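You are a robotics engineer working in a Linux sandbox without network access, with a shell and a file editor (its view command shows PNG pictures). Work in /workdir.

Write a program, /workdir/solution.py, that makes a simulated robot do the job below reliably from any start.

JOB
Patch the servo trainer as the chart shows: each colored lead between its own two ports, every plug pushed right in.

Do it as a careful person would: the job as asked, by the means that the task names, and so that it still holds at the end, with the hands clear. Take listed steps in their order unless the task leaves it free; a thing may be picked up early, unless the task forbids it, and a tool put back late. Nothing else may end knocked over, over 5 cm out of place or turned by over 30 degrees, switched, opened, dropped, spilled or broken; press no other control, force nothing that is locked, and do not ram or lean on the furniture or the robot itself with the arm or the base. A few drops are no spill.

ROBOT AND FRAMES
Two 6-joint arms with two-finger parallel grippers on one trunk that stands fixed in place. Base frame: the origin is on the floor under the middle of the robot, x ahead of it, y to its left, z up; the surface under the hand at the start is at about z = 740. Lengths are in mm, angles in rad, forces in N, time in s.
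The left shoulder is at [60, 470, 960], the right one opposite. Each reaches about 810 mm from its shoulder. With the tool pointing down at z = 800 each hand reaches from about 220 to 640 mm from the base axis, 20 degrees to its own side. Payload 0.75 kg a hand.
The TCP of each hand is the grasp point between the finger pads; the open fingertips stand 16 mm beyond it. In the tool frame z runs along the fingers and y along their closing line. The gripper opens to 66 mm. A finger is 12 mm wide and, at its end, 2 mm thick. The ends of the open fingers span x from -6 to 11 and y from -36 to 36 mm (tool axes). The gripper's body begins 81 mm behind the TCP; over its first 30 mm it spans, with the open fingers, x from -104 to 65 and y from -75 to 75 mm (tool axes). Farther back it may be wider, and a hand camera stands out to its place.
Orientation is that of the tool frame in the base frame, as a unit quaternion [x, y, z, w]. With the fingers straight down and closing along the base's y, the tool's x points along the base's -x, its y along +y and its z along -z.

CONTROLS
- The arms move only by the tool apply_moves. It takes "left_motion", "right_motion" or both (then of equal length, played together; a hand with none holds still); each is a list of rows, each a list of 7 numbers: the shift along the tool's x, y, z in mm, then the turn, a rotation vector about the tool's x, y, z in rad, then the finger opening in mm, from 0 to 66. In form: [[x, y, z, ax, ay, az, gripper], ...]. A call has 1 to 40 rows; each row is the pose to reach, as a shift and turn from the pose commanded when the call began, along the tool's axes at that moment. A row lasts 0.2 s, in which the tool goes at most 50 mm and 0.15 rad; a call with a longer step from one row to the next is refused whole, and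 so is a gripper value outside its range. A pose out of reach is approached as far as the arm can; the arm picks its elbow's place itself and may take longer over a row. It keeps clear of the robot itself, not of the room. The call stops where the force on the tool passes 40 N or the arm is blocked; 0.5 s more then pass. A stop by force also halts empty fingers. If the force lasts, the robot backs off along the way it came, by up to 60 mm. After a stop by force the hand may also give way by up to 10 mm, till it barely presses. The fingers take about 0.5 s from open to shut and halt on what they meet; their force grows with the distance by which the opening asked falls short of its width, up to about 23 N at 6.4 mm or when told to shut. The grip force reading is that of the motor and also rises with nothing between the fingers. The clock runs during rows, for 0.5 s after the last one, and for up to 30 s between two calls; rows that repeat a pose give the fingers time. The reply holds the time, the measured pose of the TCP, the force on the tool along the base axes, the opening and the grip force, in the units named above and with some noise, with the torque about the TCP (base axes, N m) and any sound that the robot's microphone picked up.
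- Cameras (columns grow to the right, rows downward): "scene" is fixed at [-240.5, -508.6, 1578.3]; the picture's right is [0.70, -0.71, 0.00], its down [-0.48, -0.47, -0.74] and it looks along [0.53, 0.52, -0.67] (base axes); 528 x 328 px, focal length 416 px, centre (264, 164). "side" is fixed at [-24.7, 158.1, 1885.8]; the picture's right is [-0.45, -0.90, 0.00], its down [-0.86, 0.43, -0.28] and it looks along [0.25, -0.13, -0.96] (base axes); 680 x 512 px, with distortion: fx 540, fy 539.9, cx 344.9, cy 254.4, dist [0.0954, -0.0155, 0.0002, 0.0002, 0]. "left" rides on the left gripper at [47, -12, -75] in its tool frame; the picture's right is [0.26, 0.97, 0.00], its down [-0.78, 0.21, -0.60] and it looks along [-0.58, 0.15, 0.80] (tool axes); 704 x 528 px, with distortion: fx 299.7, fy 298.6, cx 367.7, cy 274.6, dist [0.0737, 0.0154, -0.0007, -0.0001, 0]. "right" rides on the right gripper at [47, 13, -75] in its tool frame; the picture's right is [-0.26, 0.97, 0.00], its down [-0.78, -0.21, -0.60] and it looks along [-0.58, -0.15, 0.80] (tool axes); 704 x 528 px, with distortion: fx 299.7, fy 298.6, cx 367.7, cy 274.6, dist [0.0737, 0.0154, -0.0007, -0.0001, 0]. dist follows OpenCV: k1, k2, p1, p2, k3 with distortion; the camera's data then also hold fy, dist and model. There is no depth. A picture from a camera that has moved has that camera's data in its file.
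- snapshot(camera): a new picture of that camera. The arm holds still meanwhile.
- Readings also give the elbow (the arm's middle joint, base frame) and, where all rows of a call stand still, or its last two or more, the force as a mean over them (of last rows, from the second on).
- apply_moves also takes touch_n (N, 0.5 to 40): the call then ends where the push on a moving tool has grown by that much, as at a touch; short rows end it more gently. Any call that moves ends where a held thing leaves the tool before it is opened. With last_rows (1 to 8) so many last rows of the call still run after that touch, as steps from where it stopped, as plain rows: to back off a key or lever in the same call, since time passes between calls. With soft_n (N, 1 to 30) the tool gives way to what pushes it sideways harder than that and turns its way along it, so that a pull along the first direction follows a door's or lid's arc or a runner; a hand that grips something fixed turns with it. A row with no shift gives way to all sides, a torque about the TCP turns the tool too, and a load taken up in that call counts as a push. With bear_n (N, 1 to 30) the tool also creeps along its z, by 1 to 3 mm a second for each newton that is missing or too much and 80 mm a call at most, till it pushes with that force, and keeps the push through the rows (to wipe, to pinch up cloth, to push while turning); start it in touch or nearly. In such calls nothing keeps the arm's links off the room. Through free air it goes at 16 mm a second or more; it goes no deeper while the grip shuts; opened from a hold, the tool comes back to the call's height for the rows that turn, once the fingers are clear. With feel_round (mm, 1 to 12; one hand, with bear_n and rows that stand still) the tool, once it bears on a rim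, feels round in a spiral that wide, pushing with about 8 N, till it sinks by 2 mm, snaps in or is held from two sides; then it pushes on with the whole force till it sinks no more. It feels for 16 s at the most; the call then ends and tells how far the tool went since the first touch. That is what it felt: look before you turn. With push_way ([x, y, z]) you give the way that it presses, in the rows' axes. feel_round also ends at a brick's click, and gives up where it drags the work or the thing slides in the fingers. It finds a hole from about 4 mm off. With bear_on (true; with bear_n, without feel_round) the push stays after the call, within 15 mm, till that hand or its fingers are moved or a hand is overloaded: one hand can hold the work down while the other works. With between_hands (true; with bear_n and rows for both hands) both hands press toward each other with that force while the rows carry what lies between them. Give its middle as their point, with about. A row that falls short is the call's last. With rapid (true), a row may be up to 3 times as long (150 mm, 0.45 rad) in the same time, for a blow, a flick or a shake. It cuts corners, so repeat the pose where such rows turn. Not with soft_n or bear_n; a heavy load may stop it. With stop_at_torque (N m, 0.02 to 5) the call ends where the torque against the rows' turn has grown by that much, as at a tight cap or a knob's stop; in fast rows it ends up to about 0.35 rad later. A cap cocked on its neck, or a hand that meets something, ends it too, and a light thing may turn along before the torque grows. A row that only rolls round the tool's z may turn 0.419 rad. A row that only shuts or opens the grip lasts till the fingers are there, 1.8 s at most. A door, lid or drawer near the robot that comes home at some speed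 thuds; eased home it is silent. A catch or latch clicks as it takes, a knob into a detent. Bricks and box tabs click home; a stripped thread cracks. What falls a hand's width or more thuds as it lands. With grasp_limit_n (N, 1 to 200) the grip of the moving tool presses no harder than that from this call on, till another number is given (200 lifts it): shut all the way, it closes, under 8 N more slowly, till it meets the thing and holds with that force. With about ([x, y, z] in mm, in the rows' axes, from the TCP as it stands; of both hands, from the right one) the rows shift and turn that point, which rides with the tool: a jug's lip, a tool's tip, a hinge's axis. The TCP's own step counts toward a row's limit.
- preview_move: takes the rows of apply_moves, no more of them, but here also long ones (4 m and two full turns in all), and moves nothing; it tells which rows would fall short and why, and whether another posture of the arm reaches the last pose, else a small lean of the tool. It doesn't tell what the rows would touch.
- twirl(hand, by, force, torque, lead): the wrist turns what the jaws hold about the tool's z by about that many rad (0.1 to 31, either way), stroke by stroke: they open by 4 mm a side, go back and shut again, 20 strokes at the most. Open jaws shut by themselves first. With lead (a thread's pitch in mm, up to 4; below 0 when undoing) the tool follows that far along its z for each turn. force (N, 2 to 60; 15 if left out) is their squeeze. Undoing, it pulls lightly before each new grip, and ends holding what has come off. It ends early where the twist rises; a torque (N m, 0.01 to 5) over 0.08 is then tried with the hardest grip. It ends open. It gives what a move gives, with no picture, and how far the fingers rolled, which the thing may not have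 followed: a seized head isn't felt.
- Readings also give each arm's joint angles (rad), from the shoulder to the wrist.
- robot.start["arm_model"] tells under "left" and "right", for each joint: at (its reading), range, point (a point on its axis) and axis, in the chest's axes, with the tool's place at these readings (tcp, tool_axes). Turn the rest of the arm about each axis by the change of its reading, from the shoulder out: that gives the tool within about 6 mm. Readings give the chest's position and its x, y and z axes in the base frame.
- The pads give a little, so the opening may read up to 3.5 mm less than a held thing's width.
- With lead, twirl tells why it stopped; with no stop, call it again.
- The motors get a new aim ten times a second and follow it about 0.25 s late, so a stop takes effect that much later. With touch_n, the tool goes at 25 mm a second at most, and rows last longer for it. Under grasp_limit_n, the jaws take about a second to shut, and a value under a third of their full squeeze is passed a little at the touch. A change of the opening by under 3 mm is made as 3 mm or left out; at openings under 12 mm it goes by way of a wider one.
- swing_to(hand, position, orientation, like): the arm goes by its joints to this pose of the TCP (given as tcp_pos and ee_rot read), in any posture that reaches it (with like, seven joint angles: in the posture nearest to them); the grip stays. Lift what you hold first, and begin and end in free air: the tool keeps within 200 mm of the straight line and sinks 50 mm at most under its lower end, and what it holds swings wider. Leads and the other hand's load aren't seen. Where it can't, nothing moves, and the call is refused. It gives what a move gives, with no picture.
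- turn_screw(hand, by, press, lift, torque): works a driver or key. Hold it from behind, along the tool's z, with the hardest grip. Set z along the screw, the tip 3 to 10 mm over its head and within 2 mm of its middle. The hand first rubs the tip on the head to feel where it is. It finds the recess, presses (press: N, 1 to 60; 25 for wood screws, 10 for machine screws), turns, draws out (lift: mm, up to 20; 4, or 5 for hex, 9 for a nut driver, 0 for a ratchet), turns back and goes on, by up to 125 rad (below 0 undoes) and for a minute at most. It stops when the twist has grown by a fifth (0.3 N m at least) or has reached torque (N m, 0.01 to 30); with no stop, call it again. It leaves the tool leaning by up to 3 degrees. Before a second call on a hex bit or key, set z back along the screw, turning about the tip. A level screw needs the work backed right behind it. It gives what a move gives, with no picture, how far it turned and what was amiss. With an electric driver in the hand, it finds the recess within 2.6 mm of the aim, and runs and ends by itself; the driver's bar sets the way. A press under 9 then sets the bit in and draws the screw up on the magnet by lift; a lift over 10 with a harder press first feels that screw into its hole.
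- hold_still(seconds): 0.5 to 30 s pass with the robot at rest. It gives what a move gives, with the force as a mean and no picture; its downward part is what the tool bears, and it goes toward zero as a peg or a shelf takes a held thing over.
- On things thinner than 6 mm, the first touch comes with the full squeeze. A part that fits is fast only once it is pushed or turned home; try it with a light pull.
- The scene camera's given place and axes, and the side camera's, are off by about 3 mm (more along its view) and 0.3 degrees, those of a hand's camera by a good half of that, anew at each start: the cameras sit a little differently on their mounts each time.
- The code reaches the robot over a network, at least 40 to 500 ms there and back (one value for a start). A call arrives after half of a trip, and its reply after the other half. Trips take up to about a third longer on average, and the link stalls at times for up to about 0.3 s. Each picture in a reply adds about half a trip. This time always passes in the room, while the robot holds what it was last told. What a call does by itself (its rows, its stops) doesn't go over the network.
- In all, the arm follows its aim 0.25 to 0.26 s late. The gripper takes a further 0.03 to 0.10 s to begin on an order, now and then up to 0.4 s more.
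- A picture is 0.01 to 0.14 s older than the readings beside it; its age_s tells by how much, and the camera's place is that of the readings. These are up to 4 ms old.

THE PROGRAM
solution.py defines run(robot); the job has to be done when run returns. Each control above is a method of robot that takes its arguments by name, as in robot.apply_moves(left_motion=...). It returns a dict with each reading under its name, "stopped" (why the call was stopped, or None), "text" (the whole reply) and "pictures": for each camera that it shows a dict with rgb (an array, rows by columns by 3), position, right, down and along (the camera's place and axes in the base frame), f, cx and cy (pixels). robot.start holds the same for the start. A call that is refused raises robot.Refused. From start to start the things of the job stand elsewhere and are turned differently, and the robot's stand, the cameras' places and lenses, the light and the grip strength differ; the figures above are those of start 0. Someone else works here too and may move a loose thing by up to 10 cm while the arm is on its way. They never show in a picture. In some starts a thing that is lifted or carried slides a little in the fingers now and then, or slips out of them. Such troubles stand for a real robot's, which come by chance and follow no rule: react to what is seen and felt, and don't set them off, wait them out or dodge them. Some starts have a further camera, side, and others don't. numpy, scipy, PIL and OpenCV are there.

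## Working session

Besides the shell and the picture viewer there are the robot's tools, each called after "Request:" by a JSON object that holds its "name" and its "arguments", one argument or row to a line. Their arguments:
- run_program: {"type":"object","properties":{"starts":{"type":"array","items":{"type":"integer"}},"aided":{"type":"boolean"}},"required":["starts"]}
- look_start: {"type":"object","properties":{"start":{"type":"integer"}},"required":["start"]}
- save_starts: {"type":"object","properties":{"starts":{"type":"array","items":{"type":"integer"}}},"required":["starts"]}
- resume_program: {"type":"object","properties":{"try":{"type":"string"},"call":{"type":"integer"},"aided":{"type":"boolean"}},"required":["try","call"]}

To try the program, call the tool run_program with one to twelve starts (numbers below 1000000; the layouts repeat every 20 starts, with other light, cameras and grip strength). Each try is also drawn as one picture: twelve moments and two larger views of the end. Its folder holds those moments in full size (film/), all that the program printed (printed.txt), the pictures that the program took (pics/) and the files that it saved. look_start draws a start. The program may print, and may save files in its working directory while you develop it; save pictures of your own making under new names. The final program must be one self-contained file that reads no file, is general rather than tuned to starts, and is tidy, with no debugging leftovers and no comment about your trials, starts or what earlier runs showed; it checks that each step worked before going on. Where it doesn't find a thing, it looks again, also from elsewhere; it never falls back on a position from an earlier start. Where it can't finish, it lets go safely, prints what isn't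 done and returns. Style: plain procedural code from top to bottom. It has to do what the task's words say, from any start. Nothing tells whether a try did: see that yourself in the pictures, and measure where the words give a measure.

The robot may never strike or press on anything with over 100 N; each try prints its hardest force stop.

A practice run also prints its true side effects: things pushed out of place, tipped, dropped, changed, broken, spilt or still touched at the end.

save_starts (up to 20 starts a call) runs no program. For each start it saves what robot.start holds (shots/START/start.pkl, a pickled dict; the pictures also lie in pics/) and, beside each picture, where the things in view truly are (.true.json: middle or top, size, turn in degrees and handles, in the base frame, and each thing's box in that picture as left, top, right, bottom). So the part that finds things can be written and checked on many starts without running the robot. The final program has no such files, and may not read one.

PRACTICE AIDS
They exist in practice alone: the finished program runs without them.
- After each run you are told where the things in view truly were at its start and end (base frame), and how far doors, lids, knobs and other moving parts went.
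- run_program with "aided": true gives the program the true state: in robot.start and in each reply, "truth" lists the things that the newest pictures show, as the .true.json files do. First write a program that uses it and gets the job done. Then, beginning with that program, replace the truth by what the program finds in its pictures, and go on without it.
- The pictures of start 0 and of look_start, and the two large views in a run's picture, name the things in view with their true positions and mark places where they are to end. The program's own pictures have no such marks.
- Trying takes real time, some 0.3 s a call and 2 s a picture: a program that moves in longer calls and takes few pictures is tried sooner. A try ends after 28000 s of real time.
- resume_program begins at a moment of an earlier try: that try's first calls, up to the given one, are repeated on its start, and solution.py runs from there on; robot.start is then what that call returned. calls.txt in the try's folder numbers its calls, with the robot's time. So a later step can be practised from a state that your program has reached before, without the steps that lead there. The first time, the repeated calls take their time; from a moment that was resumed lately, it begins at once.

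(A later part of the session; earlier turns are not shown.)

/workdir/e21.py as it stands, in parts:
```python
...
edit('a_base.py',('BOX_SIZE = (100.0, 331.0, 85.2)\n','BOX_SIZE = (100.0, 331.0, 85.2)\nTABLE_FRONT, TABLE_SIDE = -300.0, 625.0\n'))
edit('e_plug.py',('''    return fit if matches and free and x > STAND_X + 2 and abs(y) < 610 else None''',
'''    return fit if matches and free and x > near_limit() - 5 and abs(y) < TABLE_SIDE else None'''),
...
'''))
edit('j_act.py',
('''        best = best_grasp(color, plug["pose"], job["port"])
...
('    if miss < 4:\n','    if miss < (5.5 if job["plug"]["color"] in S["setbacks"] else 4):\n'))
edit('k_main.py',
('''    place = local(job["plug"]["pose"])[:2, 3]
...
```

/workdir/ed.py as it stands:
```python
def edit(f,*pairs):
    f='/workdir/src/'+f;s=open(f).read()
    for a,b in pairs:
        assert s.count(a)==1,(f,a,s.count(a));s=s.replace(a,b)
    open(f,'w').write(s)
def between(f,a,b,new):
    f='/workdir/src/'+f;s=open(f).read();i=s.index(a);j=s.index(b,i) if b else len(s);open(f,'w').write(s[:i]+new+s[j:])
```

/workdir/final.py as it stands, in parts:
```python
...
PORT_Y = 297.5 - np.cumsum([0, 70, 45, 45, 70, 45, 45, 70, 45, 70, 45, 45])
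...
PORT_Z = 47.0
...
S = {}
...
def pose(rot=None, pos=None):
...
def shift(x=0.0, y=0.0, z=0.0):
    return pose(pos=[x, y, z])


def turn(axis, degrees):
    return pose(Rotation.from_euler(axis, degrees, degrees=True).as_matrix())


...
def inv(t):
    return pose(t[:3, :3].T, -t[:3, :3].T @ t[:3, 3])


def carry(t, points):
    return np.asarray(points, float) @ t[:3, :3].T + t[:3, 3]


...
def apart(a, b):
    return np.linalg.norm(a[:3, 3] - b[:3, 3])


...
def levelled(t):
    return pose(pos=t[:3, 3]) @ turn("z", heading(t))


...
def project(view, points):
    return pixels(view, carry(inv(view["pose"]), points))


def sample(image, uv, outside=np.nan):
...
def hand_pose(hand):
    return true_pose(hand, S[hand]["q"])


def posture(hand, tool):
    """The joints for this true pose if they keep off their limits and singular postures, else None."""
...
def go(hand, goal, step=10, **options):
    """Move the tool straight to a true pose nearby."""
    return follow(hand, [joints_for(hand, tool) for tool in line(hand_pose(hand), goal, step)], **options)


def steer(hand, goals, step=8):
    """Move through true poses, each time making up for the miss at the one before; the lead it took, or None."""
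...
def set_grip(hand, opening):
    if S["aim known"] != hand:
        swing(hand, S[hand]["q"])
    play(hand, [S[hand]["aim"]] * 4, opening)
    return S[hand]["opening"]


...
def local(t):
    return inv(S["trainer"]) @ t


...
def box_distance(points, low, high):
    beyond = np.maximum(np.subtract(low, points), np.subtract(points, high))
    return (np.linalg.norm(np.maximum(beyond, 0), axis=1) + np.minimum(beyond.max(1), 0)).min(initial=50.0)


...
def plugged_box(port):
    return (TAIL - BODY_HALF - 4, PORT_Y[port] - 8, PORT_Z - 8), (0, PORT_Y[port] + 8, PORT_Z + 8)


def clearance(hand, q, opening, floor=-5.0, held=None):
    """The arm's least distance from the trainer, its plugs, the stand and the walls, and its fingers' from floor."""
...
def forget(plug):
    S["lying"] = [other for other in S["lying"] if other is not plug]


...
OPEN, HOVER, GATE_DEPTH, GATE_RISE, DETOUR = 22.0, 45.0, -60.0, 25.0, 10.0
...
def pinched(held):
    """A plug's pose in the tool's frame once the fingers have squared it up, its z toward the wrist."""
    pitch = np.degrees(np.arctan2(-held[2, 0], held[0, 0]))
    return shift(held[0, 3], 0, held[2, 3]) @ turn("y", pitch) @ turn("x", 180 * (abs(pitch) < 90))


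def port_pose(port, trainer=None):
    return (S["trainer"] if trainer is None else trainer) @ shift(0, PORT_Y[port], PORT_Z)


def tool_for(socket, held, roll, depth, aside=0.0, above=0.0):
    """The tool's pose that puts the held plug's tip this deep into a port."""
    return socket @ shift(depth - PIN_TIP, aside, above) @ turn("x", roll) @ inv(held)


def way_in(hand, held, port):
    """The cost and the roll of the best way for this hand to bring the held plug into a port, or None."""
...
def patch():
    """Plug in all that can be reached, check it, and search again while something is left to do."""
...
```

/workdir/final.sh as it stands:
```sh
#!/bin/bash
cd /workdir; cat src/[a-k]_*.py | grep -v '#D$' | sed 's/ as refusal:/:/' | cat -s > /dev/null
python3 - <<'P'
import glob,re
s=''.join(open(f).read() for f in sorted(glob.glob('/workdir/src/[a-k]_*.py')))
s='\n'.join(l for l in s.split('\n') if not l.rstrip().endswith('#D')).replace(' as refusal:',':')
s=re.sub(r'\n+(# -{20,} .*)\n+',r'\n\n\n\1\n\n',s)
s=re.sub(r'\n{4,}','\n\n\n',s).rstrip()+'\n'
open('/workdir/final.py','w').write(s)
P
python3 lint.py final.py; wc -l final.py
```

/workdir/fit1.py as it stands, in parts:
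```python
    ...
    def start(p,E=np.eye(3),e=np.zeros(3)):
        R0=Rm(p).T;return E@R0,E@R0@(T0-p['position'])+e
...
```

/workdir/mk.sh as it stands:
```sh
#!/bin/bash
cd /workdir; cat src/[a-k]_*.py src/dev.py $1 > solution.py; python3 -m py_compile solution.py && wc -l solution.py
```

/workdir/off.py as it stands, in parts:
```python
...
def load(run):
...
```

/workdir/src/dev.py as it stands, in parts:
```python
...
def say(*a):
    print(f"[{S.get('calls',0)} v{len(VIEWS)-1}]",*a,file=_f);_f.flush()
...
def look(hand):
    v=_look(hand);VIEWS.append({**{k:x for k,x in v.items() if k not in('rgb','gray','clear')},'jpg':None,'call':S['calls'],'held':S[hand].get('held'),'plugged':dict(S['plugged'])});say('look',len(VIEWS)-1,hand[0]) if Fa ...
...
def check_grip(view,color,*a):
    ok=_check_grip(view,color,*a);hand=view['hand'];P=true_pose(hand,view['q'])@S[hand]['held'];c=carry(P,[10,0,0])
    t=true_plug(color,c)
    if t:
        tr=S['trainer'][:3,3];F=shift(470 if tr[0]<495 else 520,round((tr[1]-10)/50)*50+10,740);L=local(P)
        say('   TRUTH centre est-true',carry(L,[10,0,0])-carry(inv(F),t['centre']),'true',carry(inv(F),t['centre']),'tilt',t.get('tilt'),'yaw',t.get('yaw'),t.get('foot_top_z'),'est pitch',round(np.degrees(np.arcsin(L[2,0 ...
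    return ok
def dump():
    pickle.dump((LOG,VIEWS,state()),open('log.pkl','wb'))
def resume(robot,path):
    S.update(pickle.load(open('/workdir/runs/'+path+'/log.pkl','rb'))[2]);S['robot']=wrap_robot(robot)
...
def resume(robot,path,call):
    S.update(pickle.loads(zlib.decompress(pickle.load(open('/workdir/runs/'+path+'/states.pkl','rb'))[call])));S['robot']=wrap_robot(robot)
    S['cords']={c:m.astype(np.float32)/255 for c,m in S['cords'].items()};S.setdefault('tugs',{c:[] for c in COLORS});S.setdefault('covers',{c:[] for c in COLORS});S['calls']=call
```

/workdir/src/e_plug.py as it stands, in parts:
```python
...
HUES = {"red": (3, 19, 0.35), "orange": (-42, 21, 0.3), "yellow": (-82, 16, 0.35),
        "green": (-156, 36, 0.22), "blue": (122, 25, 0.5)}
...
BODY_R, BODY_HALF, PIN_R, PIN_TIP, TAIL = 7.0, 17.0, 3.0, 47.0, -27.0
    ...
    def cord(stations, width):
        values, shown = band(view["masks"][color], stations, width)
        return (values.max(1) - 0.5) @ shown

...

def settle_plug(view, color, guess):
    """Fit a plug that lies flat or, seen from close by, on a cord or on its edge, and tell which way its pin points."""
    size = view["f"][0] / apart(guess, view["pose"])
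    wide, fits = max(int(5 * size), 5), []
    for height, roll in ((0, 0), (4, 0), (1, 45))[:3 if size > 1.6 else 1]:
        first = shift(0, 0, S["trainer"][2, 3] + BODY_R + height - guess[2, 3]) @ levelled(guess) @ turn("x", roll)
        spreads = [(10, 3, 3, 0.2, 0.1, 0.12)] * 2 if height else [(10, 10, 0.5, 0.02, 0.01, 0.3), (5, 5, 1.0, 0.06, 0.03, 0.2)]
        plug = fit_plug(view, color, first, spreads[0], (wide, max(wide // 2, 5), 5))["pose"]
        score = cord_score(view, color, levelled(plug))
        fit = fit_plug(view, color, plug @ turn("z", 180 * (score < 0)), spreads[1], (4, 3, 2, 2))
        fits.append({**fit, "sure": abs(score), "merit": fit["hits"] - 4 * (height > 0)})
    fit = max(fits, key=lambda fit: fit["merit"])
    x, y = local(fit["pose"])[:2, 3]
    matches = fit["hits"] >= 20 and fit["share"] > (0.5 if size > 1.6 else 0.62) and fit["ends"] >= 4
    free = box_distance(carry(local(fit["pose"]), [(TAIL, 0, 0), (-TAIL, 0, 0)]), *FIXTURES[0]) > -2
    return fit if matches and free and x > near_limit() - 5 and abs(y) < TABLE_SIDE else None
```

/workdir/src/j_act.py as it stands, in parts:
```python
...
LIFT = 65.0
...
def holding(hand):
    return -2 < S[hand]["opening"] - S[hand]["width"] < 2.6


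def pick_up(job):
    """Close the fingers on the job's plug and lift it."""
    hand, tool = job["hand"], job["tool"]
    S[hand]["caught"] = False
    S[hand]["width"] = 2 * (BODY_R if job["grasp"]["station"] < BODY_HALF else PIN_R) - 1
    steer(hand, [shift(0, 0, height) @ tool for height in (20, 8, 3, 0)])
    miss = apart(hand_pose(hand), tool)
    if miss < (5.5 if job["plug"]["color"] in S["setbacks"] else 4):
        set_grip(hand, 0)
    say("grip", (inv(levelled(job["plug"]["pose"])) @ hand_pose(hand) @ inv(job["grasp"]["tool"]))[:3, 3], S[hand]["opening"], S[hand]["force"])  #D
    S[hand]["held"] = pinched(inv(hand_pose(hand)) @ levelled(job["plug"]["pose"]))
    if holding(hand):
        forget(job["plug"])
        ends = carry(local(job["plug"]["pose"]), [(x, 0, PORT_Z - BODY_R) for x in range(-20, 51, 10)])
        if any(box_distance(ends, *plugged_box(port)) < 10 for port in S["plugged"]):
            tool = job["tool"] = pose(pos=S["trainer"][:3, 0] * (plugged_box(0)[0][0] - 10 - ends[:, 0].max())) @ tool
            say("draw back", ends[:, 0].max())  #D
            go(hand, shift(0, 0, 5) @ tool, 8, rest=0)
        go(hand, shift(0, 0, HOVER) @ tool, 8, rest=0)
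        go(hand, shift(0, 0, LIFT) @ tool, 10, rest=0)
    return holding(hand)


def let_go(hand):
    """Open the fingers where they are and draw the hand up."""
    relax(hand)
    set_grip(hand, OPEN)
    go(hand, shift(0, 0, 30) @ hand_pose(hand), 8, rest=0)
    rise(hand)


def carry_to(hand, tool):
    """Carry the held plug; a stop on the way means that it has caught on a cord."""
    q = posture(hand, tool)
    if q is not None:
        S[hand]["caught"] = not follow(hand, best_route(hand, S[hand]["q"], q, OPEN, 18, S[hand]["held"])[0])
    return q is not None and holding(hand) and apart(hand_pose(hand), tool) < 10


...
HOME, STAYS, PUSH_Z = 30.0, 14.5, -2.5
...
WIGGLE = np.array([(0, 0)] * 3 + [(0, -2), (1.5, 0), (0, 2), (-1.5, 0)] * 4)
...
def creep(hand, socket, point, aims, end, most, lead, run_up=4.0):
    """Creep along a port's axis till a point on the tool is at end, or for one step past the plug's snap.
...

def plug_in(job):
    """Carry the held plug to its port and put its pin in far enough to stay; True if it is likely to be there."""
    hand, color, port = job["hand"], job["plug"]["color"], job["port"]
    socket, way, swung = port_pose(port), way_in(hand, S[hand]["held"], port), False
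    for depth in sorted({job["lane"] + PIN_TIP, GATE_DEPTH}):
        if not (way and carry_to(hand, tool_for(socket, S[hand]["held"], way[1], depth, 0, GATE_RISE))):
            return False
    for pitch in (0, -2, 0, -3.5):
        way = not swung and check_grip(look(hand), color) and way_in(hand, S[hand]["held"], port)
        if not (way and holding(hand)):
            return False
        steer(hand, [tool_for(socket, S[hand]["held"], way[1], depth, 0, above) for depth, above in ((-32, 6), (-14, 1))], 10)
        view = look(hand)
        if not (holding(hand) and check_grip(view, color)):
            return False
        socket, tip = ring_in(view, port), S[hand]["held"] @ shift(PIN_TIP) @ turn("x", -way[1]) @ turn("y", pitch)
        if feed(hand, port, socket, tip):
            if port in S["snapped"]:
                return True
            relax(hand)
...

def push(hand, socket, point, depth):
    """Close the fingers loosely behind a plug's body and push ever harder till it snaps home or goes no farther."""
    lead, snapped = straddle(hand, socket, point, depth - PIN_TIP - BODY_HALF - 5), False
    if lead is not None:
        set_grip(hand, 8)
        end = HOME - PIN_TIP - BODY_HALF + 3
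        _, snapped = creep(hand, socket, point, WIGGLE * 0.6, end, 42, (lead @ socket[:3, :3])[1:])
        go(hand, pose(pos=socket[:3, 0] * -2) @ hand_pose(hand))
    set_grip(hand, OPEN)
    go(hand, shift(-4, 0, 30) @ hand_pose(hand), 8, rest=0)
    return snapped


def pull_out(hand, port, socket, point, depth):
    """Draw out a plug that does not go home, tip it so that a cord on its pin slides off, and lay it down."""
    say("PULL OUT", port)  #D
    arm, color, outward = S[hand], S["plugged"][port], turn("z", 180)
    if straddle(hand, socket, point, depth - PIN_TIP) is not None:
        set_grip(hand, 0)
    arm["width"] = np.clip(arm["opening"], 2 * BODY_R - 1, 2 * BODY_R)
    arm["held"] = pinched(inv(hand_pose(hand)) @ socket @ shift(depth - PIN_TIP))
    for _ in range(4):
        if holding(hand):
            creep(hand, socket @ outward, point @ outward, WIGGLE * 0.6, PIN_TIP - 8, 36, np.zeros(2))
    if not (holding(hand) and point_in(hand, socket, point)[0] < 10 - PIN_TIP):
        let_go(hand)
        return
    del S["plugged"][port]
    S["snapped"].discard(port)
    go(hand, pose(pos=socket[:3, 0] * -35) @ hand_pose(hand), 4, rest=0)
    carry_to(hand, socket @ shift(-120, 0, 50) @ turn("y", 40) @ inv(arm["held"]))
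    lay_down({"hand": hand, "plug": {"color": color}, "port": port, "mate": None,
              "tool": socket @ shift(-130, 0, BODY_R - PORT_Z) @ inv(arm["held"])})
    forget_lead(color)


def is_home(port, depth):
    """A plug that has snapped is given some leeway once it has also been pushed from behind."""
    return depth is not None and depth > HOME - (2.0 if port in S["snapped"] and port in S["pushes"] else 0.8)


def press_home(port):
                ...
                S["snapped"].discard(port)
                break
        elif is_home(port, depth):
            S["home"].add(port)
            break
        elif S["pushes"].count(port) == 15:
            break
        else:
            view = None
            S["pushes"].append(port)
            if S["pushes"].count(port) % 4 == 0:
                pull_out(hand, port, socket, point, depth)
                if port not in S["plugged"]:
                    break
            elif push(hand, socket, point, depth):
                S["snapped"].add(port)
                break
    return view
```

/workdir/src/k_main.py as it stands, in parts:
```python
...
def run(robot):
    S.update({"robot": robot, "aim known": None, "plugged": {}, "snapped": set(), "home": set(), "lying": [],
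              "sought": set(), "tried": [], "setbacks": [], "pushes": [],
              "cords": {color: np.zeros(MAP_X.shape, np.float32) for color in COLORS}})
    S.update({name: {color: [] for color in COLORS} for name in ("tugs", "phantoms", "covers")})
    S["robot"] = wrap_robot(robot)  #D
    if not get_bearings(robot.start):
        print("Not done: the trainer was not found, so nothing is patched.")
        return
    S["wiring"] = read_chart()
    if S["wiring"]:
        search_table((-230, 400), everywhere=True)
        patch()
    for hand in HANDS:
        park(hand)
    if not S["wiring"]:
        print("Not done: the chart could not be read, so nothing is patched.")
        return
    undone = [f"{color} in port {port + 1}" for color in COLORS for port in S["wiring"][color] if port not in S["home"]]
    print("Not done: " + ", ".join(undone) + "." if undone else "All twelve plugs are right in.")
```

View /workdir/v/a.png

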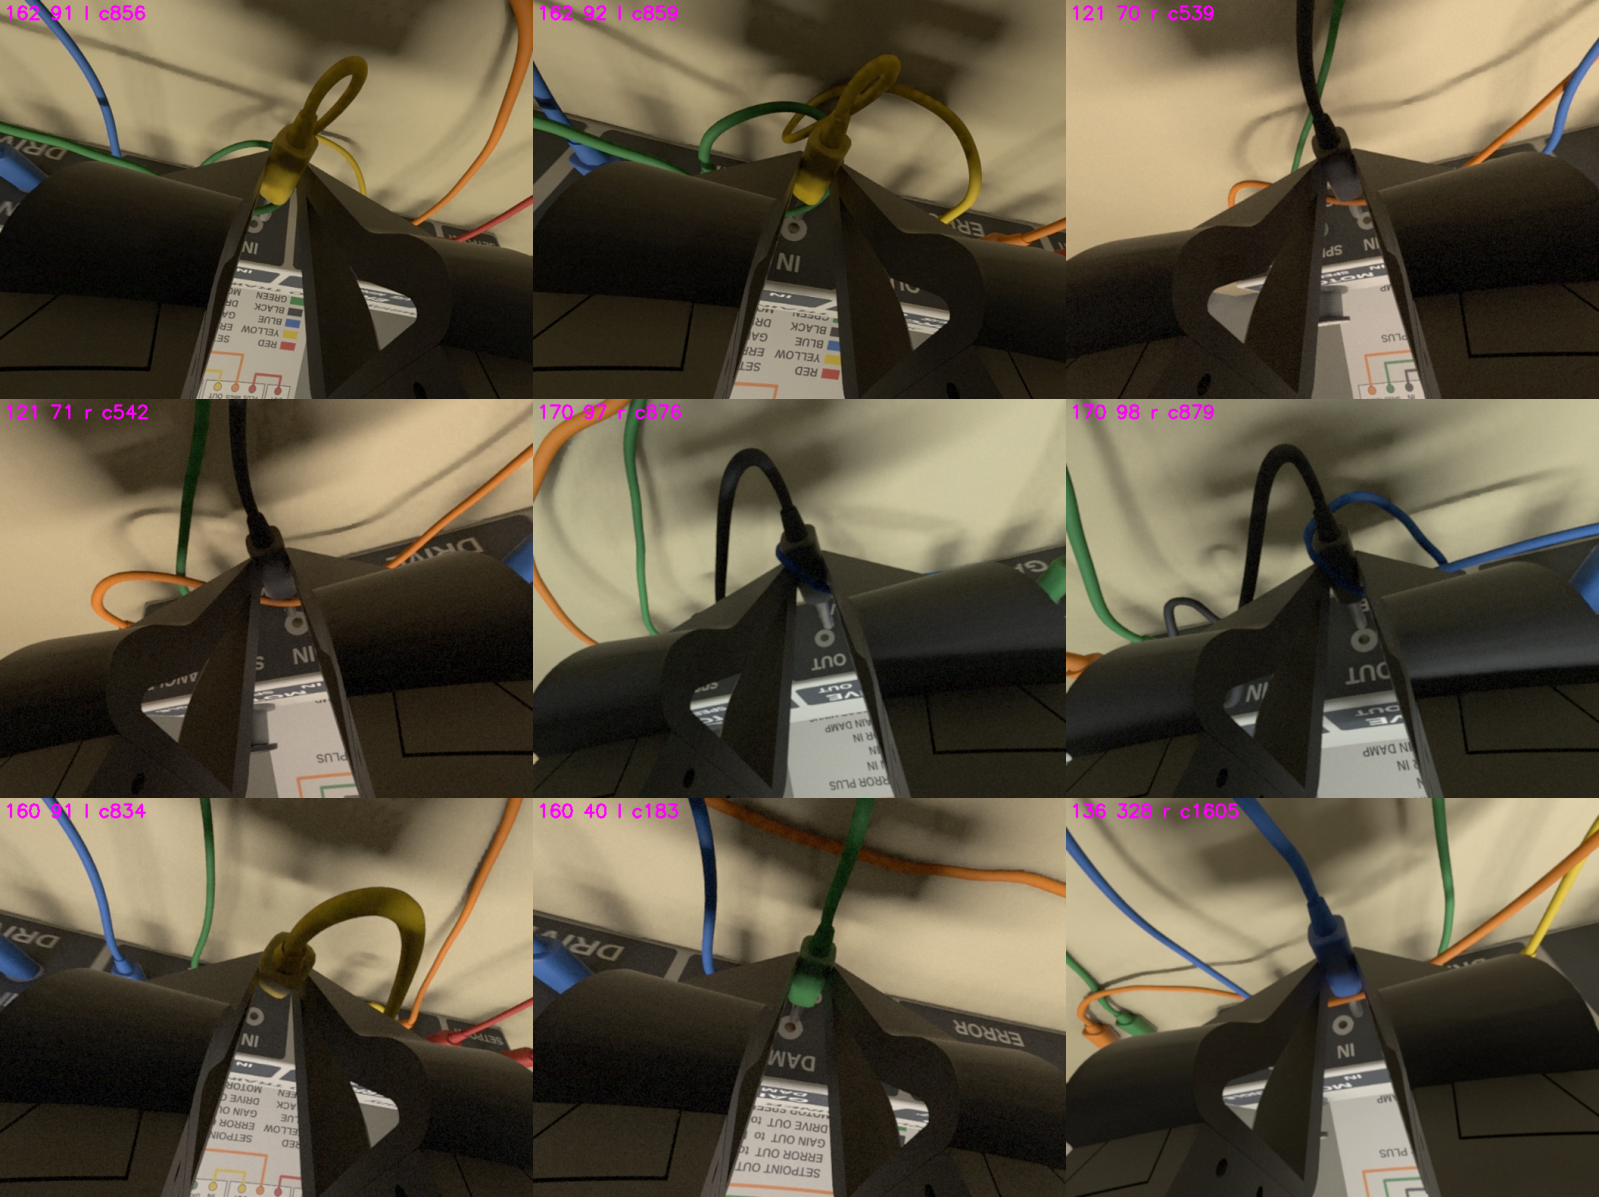

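```bash
cd /workdir; cat > e24.py <<'E'
from ed import edit, between
edit('e_plug.py',('''def settle_plug(view, color, guess):''','''def crossed(view, color, plug):
    """Whether the picture shows another lead's cord across this plug's pin."""
    uv = project(view, carry(plug, [(x, 0, 0) for x in range(19, 43)]))
    return max(sample(view["masks"][other], uv, 0.0) @ sample(view["clear"], uv, 0.0) for other in HUES if other != color) > 3


def settle_plug(view, color, guess):'''))
between('j_act.py','def pick_up(job):','def let_go(hand):','''def drawn_clear(hand, plug, tool):
    """The tool's pose that draws a gripped plug out from under the ports, or its pin from under a cord."""
    points = carry(local(plug["pose"]), [(x, 0, PORT_Z - BODY_R) for x in range(-20, 51, 10)])
    if any(box_distance(points, *plugged_box(port)) < 10 for port in S["plugged"]):
        return pose(pos=S["trainer"][:3, 0] * (plugged_box(0)[0][0] - 10 - points[:, 0].max())) @ tool
    others = [port for port, color in S["plugged"].items() if color != plug["color"]]
    overhung = any(x > -110 and abs(y - PORT_Y[port]) < 35 for x, y, _ in points[4:] for port in others)
    if overhung or crossed(plug["view"], plug["color"], plug["pose"]):
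        backed = pose(pos=levelled(plug["pose"])[:3, 0] * -35) @ tool
        q = posture(hand, backed)
        if q is not None and clearance(hand, q, 2 * BODY_R, held=S[hand]["held"]) > 1:
            return backed
    return tool


def pick_up(job):
    """Close the fingers on the job's plug and lift it."""
    hand, plug, tool = job["hand"], job["plug"], job["tool"]
    S[hand]["caught"] = False
    S[hand]["width"] = 2 * (BODY_R if job["grasp"]["station"] < BODY_HALF else PIN_R) - 1
    steer(hand, [shift(0, 0, height) @ tool for height in (20, 8, 3, 0)])
    if apart(hand_pose(hand), tool) < (5.5 if plug["color"] in S["setbacks"] else 4):
        set_grip(hand, 0)
    say("grip", (inv(levelled(plug["pose"])) @ hand_pose(hand) @ inv(job["grasp"]["tool"]))[:3, 3], S[hand]["opening"], S[hand]["force"])  #D
    S[hand]["held"] = pinched(inv(hand_pose(hand)) @ levelled(plug["pose"]))
    if holding(hand):
        forget(plug)
        job["tool"] = drawn_clear(hand, plug, tool)
        if job["tool"] is not tool:
            say("DRAW", job["tool"][:3, 3] - tool[:3, 3])  #D
            go(hand, shift(0, 0, 5) @ job["tool"], 8, rest=0)
        go(hand, shift(0, 0, HOVER) @ job["tool"], 8, rest=0)
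        go(hand, shift(0, 0, LIFT) @ job["tool"], 10, rest=0)
    return holding(hand)


''')
between('j_act.py','def plug_in(job):','        steer(hand, [tool_for(socket, S[hand]["held"], way[1], depth, 0, above)','''def shed(hand, socket):
    """Tip the held plug pin down in front of a port and draw it back, so that a cord on its pin slides off."""
    for x, z in ((-115, 15), (-150, 50)):
        carry_to(hand, socket @ shift(x, 0, z) @ turn("y", 45) @ inv(S[hand]["held"]))


def plug_in(job):
    """Carry the held plug to its port and put its pin in far enough to stay; True if it is likely to be there."""
    hand, color, port = job["hand"], job["plug"]["color"], job["port"]
    socket, way, swung = port_pose(port), way_in(hand, S[hand]["held"], port), False
    for depth in sorted({job["lane"] + PIN_TIP, GATE_DEPTH}):
        if not (way and carry_to(hand, tool_for(socket, S[hand]["held"], way[1], depth, 0, GATE_RISE))):
            return False
    for pitch in (0, -2, 0, -3.5):
        view = look(hand)
        way = not swung and check_grip(view, color) and way_in(hand, S[hand]["held"], port)
        if not (way and holding(hand)):
            return False
        if crossed(view, color, hand_pose(hand) @ S[hand]["held"]):
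            say("SHED")  #D
            shed(hand, socket)
            if carry_to(hand, tool_for(socket, S[hand]["held"], way[1], GATE_DEPTH, 0, GATE_RISE)):
                continue
            return False
''')
edit('j_act.py',
('''    carry_to(hand, socket @ shift(-120, 0, 50) @ turn("y", 40) @ inv(arm["held"]))
''','''    shed(hand, socket)
'''),
('''"""Draw out a plug that does not go home, tip it so that a cord on its pin slides off, and lay it down."""''','''"""Draw out a plug that does not go home, free it of any cord on its pin, and lay it down."""'''),
('''    """A plug that has snapped is given some leeway once it has also been pushed from behind."""
    return depth is not None and depth > HOME - (2.0 if port in S["snapped"] and port in S["pushes"] else 0.8)''',
'''    """A plug that has snapped is given some leeway once it has twice been pushed on and goes no farther."""
    return depth is not None and depth > HOME - (2.0 if S["nudges"].count(port) > 1 else 0.7)'''),
('''            view = None
            S["pushes"].append(port)
            if S["pushes"].count(port) % 4 == 0:
''','''            view, nudge = None, port in S["snapped"] and depth > HOME - 2
            S["pushes"].append(port)
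            S["nudges"] += [port] * nudge
            if S["pushes"].count(port) % 4 == 0 and not nudge:
'''),
('''            elif push(hand, socket, point, depth):''','''            elif push(hand, socket, point, depth, WIGGLE[:11] if nudge else WIGGLE):'''),
('''def push(hand, socket, point, depth):''','''def push(hand, socket, point, depth, wiggle):'''),
('''creep(hand, socket, point, WIGGLE * 0.6, end, 42''','''creep(hand, socket, point, wiggle * 0.6, end, 42'''),
)
edit('k_main.py',('''"pushes": [],''','''"pushes": [], "nudges": [],'''))
edit('dev.py',("S.setdefault('covers',","S.setdefault('nudges',[]);S.setdefault('covers',"))
E
python3 e24.py; ./final.sh; cat x.py; sed -n 1,3p runs/028_start170/calls.txt; python3 - <<'E'
import pickle
for r in ('028_start170','028_start162','028_start169','026_start121'): print(r,sorted(pickle.load(open(f'/workdir/runs/{r}/states.pkl','rb'))))
E
```

```text
unused globals []
long lines []
2028 final.py
CASES={'023_start119':(31,7),'023_start111':(35,10),'023_start104':(35,5),'023_start116':(38,2),'023_start110':(37,2),'023_start118':(51,0),'023_start108':(53,1)}
def setup(robot):
    for name,(k,port) in CASES.items():
        lg,V,_=pickle.load(open(f'/workdir/runs/{name}/log.pkl','rb'));c=V[k]['call'];r=lg[c-2][2];h=V[k]['hand']
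        if abs(r['time']-robot.start['time'])<0.01 and np.allclose(r[h+'_tcp_pos'],robot.start[h+'_tcp_pos'],atol=1):
            keys=[x for x in pickle.load(open(f'/workdir/runs/{name}/states.pkl','rb')) if x<c]
            resume(robot,name,max(keys));S['calls']=c;take_readings(robot.start);S['aim known']=None;S[h]['held']=V[k]['held'];S[h]['grip']=0;S[h]['width']=13
            roll=np.degrees(np.arctan2(*(inv(port_pose(port))@hand_pose(h)@S[h]['held'])[[2,1],1]))
            say(name,h,port,'roll',roll)
            return h,port,S[h]['held']@shift(PIN_TIP)@turn('x',-roll)
def run(robot):
    try:
        hand,port,tip=setup(robot);socket=port_pose(port)
        def p(t): say(t,point_in(hand,socket,tip),S[hand]['force']@socket[:3,:3],S['heard'])
        p('start');lead=np.zeros(2)
        for aim in np.array([(0,0),(0,-1.5),(0,1.5),(1.5,0),(-1.5,0),(0,0),(0,-3),(0,3)]):
            x=point_in(hand,socket,tip)[0]
            if x>19:break
            go(hand,socket@shift(x-3,*aim)@inv(tip));p(f'back {aim}')
            for f in (6,12,18):
                x=point_in(hand,socket,tip)[0]
                goal=socket@shift(x+2.5,*aim)@inv(tip);behind=joints_for(hand,pose(pos=socket[:3,0]*-4)@hand_pose(hand))
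                follow(hand,[joints_for(hand,goal)],push=socket[:3,0]*f,origin=behind);p(f'  f{f}')
                if point_in(hand,socket,tip)[0]>19:break
    finally: print(open('log.txt').read())
1 2.0 s swing_to
2 4.2 s swing_to
3 4.6 s snapshot
028_start170 [67, 114, 190, 238, 287, 335, 435, 507, 560, 606, 680, 700, 743, 763, 783, 803, 823, 845, 865, 965]
028_start162 [67, 152, 244, 317, 388, 437, 512, 586, 635, 654, 703, 750, 776, 845, 1012, 1032, 1101]
028_start169 [67, 113, 159, 193, 238, 318, 366, 415, 463, 485, 558, 632, 652, 702, 751, 797]
026_start121 [67, 121, 166, 223, 302, 349, 373, 393, 437, 482, 526, 602, 673, 744, 768, 818, 862]
```

```bash
cd /workdir; cat > x.py <<'E'
CASES={'028_start170':(743,130),'028_start162':(845,120),'028_start169':(797,120),'026_start121':(526,100),'027_start152':(614,400)}
def run(robot):
    global CAP
    for name,(c,n) in CASES.items():
        lg=pickle.load(open(f'/workdir/runs/{name}/log.pkl','rb'))[0]
        r=[x[2] for x in lg[c-3:c] if 'left_tcp_pos' in x[2]]
        if any(np.allclose(x['left_tcp_pos']+x['right_tcp_pos'],list(robot.start.get('left_tcp_pos',[0,0,0]))+list(robot.start.get('right_tcp_pos',[0,0,0])),atol=.6) for x in r) or abs(robot.start['time']-lg[c-1][2].get('time',-9))<.01:
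            resume(robot,name,c);CAP=c+n;S['aim known']=None;break
    else: print('no case',list(robot.start));return
    try: patch()
    except Cap: pass
    finally:
        dump();print(name,sorted(S['home']));print(''.join(l[:170].rstrip()+'\n' for l in open('log.txt') if 'socket' not in l and 'covers' not in l))
E
./mk.sh x.py; sed -n 742,744p runs/028_start170/calls.txt
```

```text
2135 solution.py
742 1246.8 s apply_moves
743 1247.2 s snapshot
744 1252.8 s apply_moves
```

Request:
{"name": "resume_program", "arguments": {
  "try": "028_start170",
  "call": 743
}}

```text
start 170: the program ran to its end; ended at 1508 s after 131 calls; force stops 3, the hardest at 40 N; side effects: patch black a is still touched; patch blue lead is still touched; picture: runs/029_start170/film.png
truly, at the start (base frame, mm): red lead middle [251.0, 237.0, 743.0]; red plug middle [252.0, 390.0, 747.0], turned 171.0 degrees; red plug middle [248.0, 84.0, 747.0], turned 9.0 degrees; yellow lead middle [316.0, -181.0, 743.0]; yellow plug middle [327.0, -29.0, 747.0], turned 167.0 degrees; yellow plug middle [308.0, -334.0, 747.0], turned 166.0 degrees; blue lead middle [335.0, -294.0, 743.0]; blue plug middle [338.0, -140.0, 747.0], turned 172.0 degrees; blue plug middle [340.0, -446.0, 747.0], turned 9.0 degrees; black lead middle [331.0, 244.0, 743.0]; black plug middle [332.0, 396.0, 747.0], turned 6.0 degrees; black plug middle [321.0, 91.0, 747.0], turned 170.0 degrees; green lead middle [459.0, 117.0, 743.0]; green plug middle [478.0, 380.0, 747.0], turned 7.0 degrees; green plug middle [439.0, -145.0, 747.0], turned 166.0 degrees; orange lead middle [489.0, 116.0, 743.0]
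truly, at the end (base frame, mm): red lead middle [424.0, 279.0, 779.0]; red plug middle [513.0, 308.0, 787.0], turned 91.0 degrees; red plug middle [513.0, 238.0, 787.0], turned -89.0 degrees; yellow lead middle [423.0, 114.0, 779.0]; yellow plug middle [513.0, 148.0, 787.0], turned 89.0 degrees; yellow plug middle [513.0, 78.0, 787.0], turned -26.0 degrees; blue lead middle [436.0, -70.0, 778.0]; blue plug middle [513.0, -12.0, 787.0], turned 89.0 degrees; blue plug middle [512.0, -82.0, 787.0], turned -92.0 degrees; black lead middle [477.0, -182.0, 781.0]; black plug middle [413.0, -89.0, 748.0], turned -3.0 degrees; black plug middle [513.0, -197.0, 787.0], turned 92.0 degrees; green lead middle [389.0, -96.0, 760.0]; green plug middle [513.0, 33.0, 787.0], turned -89.0 degrees; green plug middle [513.0, -242.0, 787.0], turned -91.0 degrees; orange lead middle [377.0, -39.0, 756.0]
028_start170 []
[743 v-1] JOB black (-92,-95,7.0,144) -> 8 right (4, 15, 0, 0) 9.1 True False -107.0
[746 v0] hover (-90,-96,9.4,144) h34 s0.71 e14 r7 p7 t2 ((-3, 15, -10, 0), np.float64(4.4)) True
[751 v0] grip [ 0.1 -0.3  0.3] 12.9 [3.4 3.  8.2]
[754 v0] STOP stopped in row 18 (right hand): the force on the tool passed its limit at 40 N (the readings are from after the stop); the commanded pose is now the measure
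[754 v0] lay down at (-90,-96,9.0,144)
[768 v3] search done; missing set()
[768 v3] JOB black (-92,-96,7.0,126) -> 8 right (-3, 25, -10, 0) 8.4 True False -107.0
[770 v4] not seen from hover
[774 v6] search done; missing set()
[774 v6] JOB black (-94,-97,7.0,126) -> 8 right (-9, 25, -10, 0) 4.5 True False -107.0
[776 v7] not seen from hover
[802 v19] travel failed -0.2899017573918172
[836 v34] search done; missing {'black'}
[838 v35] seated black 7.9 h9 s0.20 e9 r5 p4 t0
[840 v36] seated black 18.3 h5 s0.11 e5 r0 p4 t2
[842 v37] seated black 26.7 h9 s0.20 e8 r0 p4 t0
[842 v37] TUG black [ -78.  -108.5] [ -99.7 -173.4] [-157.6 -244.4] right (0, 5, 10, 180) 12.2
[844 v38] cord offset [ 0. -9.]
[849 v38] pinched 2.9 [-0.8  3.6 -3.7] [5.2 6.4 8.2]
[851 v38] STOP stopped in row 10 (right hand): the force on the tool passed its limit at 40 N (the readings are from after the stop); the commanded pose is now the measur
[851 v38] pulled 3.6 [ 0.   0.4 -0.2]
[858 v39] search done; missing set()
[858 v39] JOB black (-99,-105,7.0,133) -> 8 right (4, 25, -10, 0) 7.7 True False -107.0
[860 v40] hover (-100,-105,6.6,132) h32 s0.68 e12 r1 p5 t0 ((4, 25, 0, 0), np.float64(7.1)) True
[865 v40] grip [ 1.2 -0.3 -0.5] 12.9 [-0.5 -1.7  7.7]
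[868 v40] STOP stopped in row 25 (right hand): the force on the tool passed its limit at 40 N (the readings are from after the stop); the commanded pose is now the measur
[868 v40] lay down at (-99,-106,7.1,132)
```

Request:
{"name": "resume_program", "arguments": {
  "try": "028_start162",
  "call": 845
}}

```text
start 162: the program ran to its end; ended at 1465 s after 57 calls; force stops 2, the hardest at 40 N; side effects: none; picture: runs/030_start162/film.png
truly, at the start (base frame, mm): red lead middle [279.0, 355.0, 743.0]; red plug middle [273.0, 508.0, 747.0], turned 173.0 degrees; red plug middle [283.0, 202.0, 747.0], turned 12.0 degrees; yellow lead middle [336.0, -175.0, 743.0]; yellow plug middle [334.0, -22.0, 747.0], turned 172.0 degrees; yellow plug middle [340.0, -328.0, 747.0], turned 171.0 degrees; blue lead middle [269.0, -210.0, 743.0]; blue plug middle [259.0, -57.0, 747.0], turned 176.0 degrees; blue plug middle [286.0, -362.0, 747.0], turned 13.0 degrees; black lead middle [296.0, 204.0, 743.0]; black plug middle [316.0, 355.0, 747.0], turned -1.0 degrees; black plug middle [267.0, 53.0, 747.0], turned 162.0 degrees; green lead middle [347.0, 118.0, 743.0]; green plug middle [355.0, 381.0, 747.0], turned 169.0 degrees; green plug middle [341.0, -145.0, 747.0], turned 169.0 degrees; orange lead middle [464.0, 107.0, 743.0]
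truly, at the end (base frame, mm): red lead middle [424.0, 323.0, 777.0]; red plug middle [513.0, 358.0, 787.0], turned 87.0 degrees; red plug middle [513.0, 288.0, 787.0], turned -94.0 degrees; yellow lead middle [443.0, 144.0, 770.0]; yellow plug middle [513.0, 198.0, 787.0], turned -77.0 degrees; yellow plug middle [513.0, 128.0, 787.0], turned -89.0 degrees; blue lead middle [425.0, 1.0, 776.0]; blue plug middle [513.0, 38.0, 787.0], turned 89.0 degrees; blue plug middle [513.0, -32.0, 787.0], turned 91.0 degrees; black lead middle [446.0, -119.0, 769.0]; black plug middle [513.0, -77.0, 787.0], turned 90.0 degrees; black plug middle [513.0, -147.0, 787.0], turned 90.0 degrees; green lead middle [433.0, -4.0, 776.0]; green plug middle [513.0, 83.0, 787.0], turned -19.0 degrees; green plug middle [513.0, -192.0, 787.0], turned 96.0 degrees; orange lead middle [375.0, 13.0, 755.0]
028_start162 [0, 1, 2, 3, 4, 5, 6, 7, 8, 9, 10, 11]
[845 v-1] JOB yellow (-195,-58,7.1,-121) -> 4 left (-3, 25, 0, 0) 0.9 True False -107.0
[848 v0] hover (-197,-62,5.7,-121) h39 s0.83 e16 r2 p11 t5 ((4, 25, 0, 0), np.float32(1.8)) True
[853 v0] grip [0.6 0.  1. ] 14.5 [-6.9  6.5  3.9]
[857 v1] grip check 29.2 14.5 [-4.7  0.   2.3] 0 tip [-4.7  0.   2.3]
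[857 v1] SHED
[861 v2] grip check 37.7 14.5 [-0.4  0.  -0. ] 0 tip [-0.4  0.   0.4]
[864 v3] grip check 33.1 14.5 [-1.6 -0.3  1.5] 1 tip [-1.6 -0.3  0.2]
[864 v3] ring 26 [ 0.  -0.5 -0.4] -0.0
[873 v3] creep  0:-0.9,-0.1,1.6/2 0:1.1,0.2,0.3/8 0:1.5,0.2,0.1/8 3:3.9,0.2,0.5/10 3:5.9,0.4,0.1/8 3:8.4,0.2,0.4/13
[888 v3] creep snap 0:8.5,0.1,0.4/12 3:11.3,0.3,0.5/7 3:12.4,0.2,0.5/13 3:13.6,0.1,0.2/12 3:14.7,0.0,0.3/10 3:14.9,-0.1,0.1/13 6:15.1,0.1,0.2/18 9:17.0,-0.1,0.0/13 9:17.5
[894 v4] seated red 29.7 h47 s0.98 e24 r9 p4 t4
[894 v4] seated red 30.0 h33 s0.94 e15 r0 p5 t1
[894 v4] seated orange 30.4 h25 s1.00 e15 r0 p7 t4
[894 v4] seated yellow 30.0 h0 s0.00 e0 r0 p0 t0
[896 v5] seated yellow 29.8 h45 s0.94 e24 r9 p6 t2
[896 v5] seated yellow 30.4 h26 s0.79 e14 r0 p2 t1
[896 v5] seated green 30.0 h21 s1.00 e15 r0 p8 t2
[896 v5] seated blue 30.0 h0 s0.00 e0 r0 p4 t2
[898 v6] seated blue 30.0 h38 s0.81 e23 r8 p8 t4
[898 v6] seated blue 30.3 h34 s0.97 e15 r0 p6 t4
[898 v6] seated black 30.1 h16 s0.73 e15 r0 p6 t4
[898 v6] seated black 30.0 h0 s0.00 e0 r0 p3 t2
[902 v7] seated black 29.9 h39 s0.85 e21 r6 p10 t5
[902 v7] seated green 30.0 h38 s0.83 e22 r7 p8 t4
[902 v7] seated orange 30.0 h42 s0.91 e22 r7 p4 t4
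```

Request:
{"name": "resume_program", "arguments": {
  "try": "028_start169",
  "call": 797
}}

```text
start 169: the program crashed; ended at 1224 s after 13 calls; force stops 0; side effects: none; picture: runs/031_start169/film.png
truly, at the start (base frame, mm): red lead middle [267.0, 266.0, 743.0]; red plug middle [256.0, 419.0, 747.0], turned 174.0 degrees; red plug middle [275.0, 113.0, 747.0], turned 13.0 degrees; yellow lead middle [440.0, -300.0, 743.0]; yellow plug middle [437.0, -147.0, 747.0], turned 172.0 degrees; yellow plug middle [446.0, -453.0, 747.0], turned 172.0 degrees; blue lead middle [346.0, -253.0, 743.0]; blue plug middle [342.0, -100.0, 747.0], turned 175.0 degrees; blue plug middle [359.0, -405.0, 747.0], turned 12.0 degrees; black lead middle [445.0, 178.0, 744.0]; black plug middle [492.0, 312.0, 747.0], turned 163.0 degrees; black plug middle [320.0, 116.0, 747.0], turned 162.0 degrees; green lead middle [479.0, -6.0, 744.0]; green plug middle [414.0, 248.0, 747.0], turned -148.0 degrees; green plug middle [504.0, -267.0, 747.0], turned 179.0 degrees; orange lead middle [384.0, 54.0, 743.0]
truly, at the end (base frame, mm): red lead middle [424.0, 278.0, 777.0]; red plug middle [513.0, 307.0, 787.0], turned 86.0 degrees; red plug middle [513.0, 237.0, 787.0], turned -145.0 degrees; yellow lead middle [424.0, 112.0, 774.0]; yellow plug middle [513.0, 148.0, 787.0], turned -30.0 degrees; yellow plug middle [513.0, 78.0, 787.0], turned -100.0 degrees; blue lead middle [424.0, -49.0, 778.0]; blue plug middle [513.0, -12.0, 787.0], turned 89.0 degrees; blue plug middle [513.0, -82.0, 787.0], turned -98.0 degrees; black lead middle [424.0, -156.0, 776.0]; black plug middle [513.0, -127.0, 787.0], turned -101.0 degrees; black plug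 middle [513.0, -197.0, 787.0], turned -95.0 degrees; green lead middle [389.0, -96.0, 762.0]; green plug middle [513.0, 32.0, 787.0], turned -88.0 degrees; green plug middle [511.0, -242.0, 787.0], turned -90.0 degrees; orange lead middle [378.0, -38.0, 755.0]
028_start169 [0, 1, 2, 3, 4, 5, 6, 7, 8, 9]
[802 v0] seated red 29.7 h46 s0.96 e24 r9 p5 t4
[802 v0] seated red 30.1 h30 s0.83 e14 r0 p5 t1
[802 v0] seated orange 30.4 h23 s0.85 e14 r0 p7 t3
[802 v0] seated yellow 30.0 h0 s0.00 e0 r0 p0 t0
[804 v1] seated yellow 30.1 h44 s0.94 e23 r8 p7 t4
[804 v1] seated yellow 30.5 h34 s0.92 e15 r0 p6 t4
[804 v1] seated green 30.2 h22 s0.88 e14 r0 p6 t4
[804 v1] seated blue 30.0 h0 s0.00 e0 r0 p4 t3
[808 v2] seated blue 30.2 h40 s0.85 e23 r8 p7 t3
[808 v2] seated blue 30.2 h39 s0.83 e21 r6 p3 t3
[808 v2] seated black 30.1 h37 s0.80 e21 r7 p8 t4
[808 v2] seated black 30.0 h17 s1.00 e14 r0 p2 t2
[808 v2] seated green 30.0 h0 s0.00 e0 r0 p2 t2
[810 v3] seated green 28.7 h47 s0.98 e23 r8 p6 t4

Traceback (most recent call last):
  File "solution.py", line 2132, in run
    try: patch()
         ~~~~~^^
  File "solution.py", line 2037, in patch
    check_all()
    ~~~~~~~~~^^
  File "solution.py", line 2012, in check_all
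    view = press_home(port)
  File "solution.py", line 1944, in press_home
    S["nudges"] += [port] * nudge
                   ~~~~~~~^~~~~~~
TypeError: can't multiply sequence by non-int of type 'numpy.bool'
```

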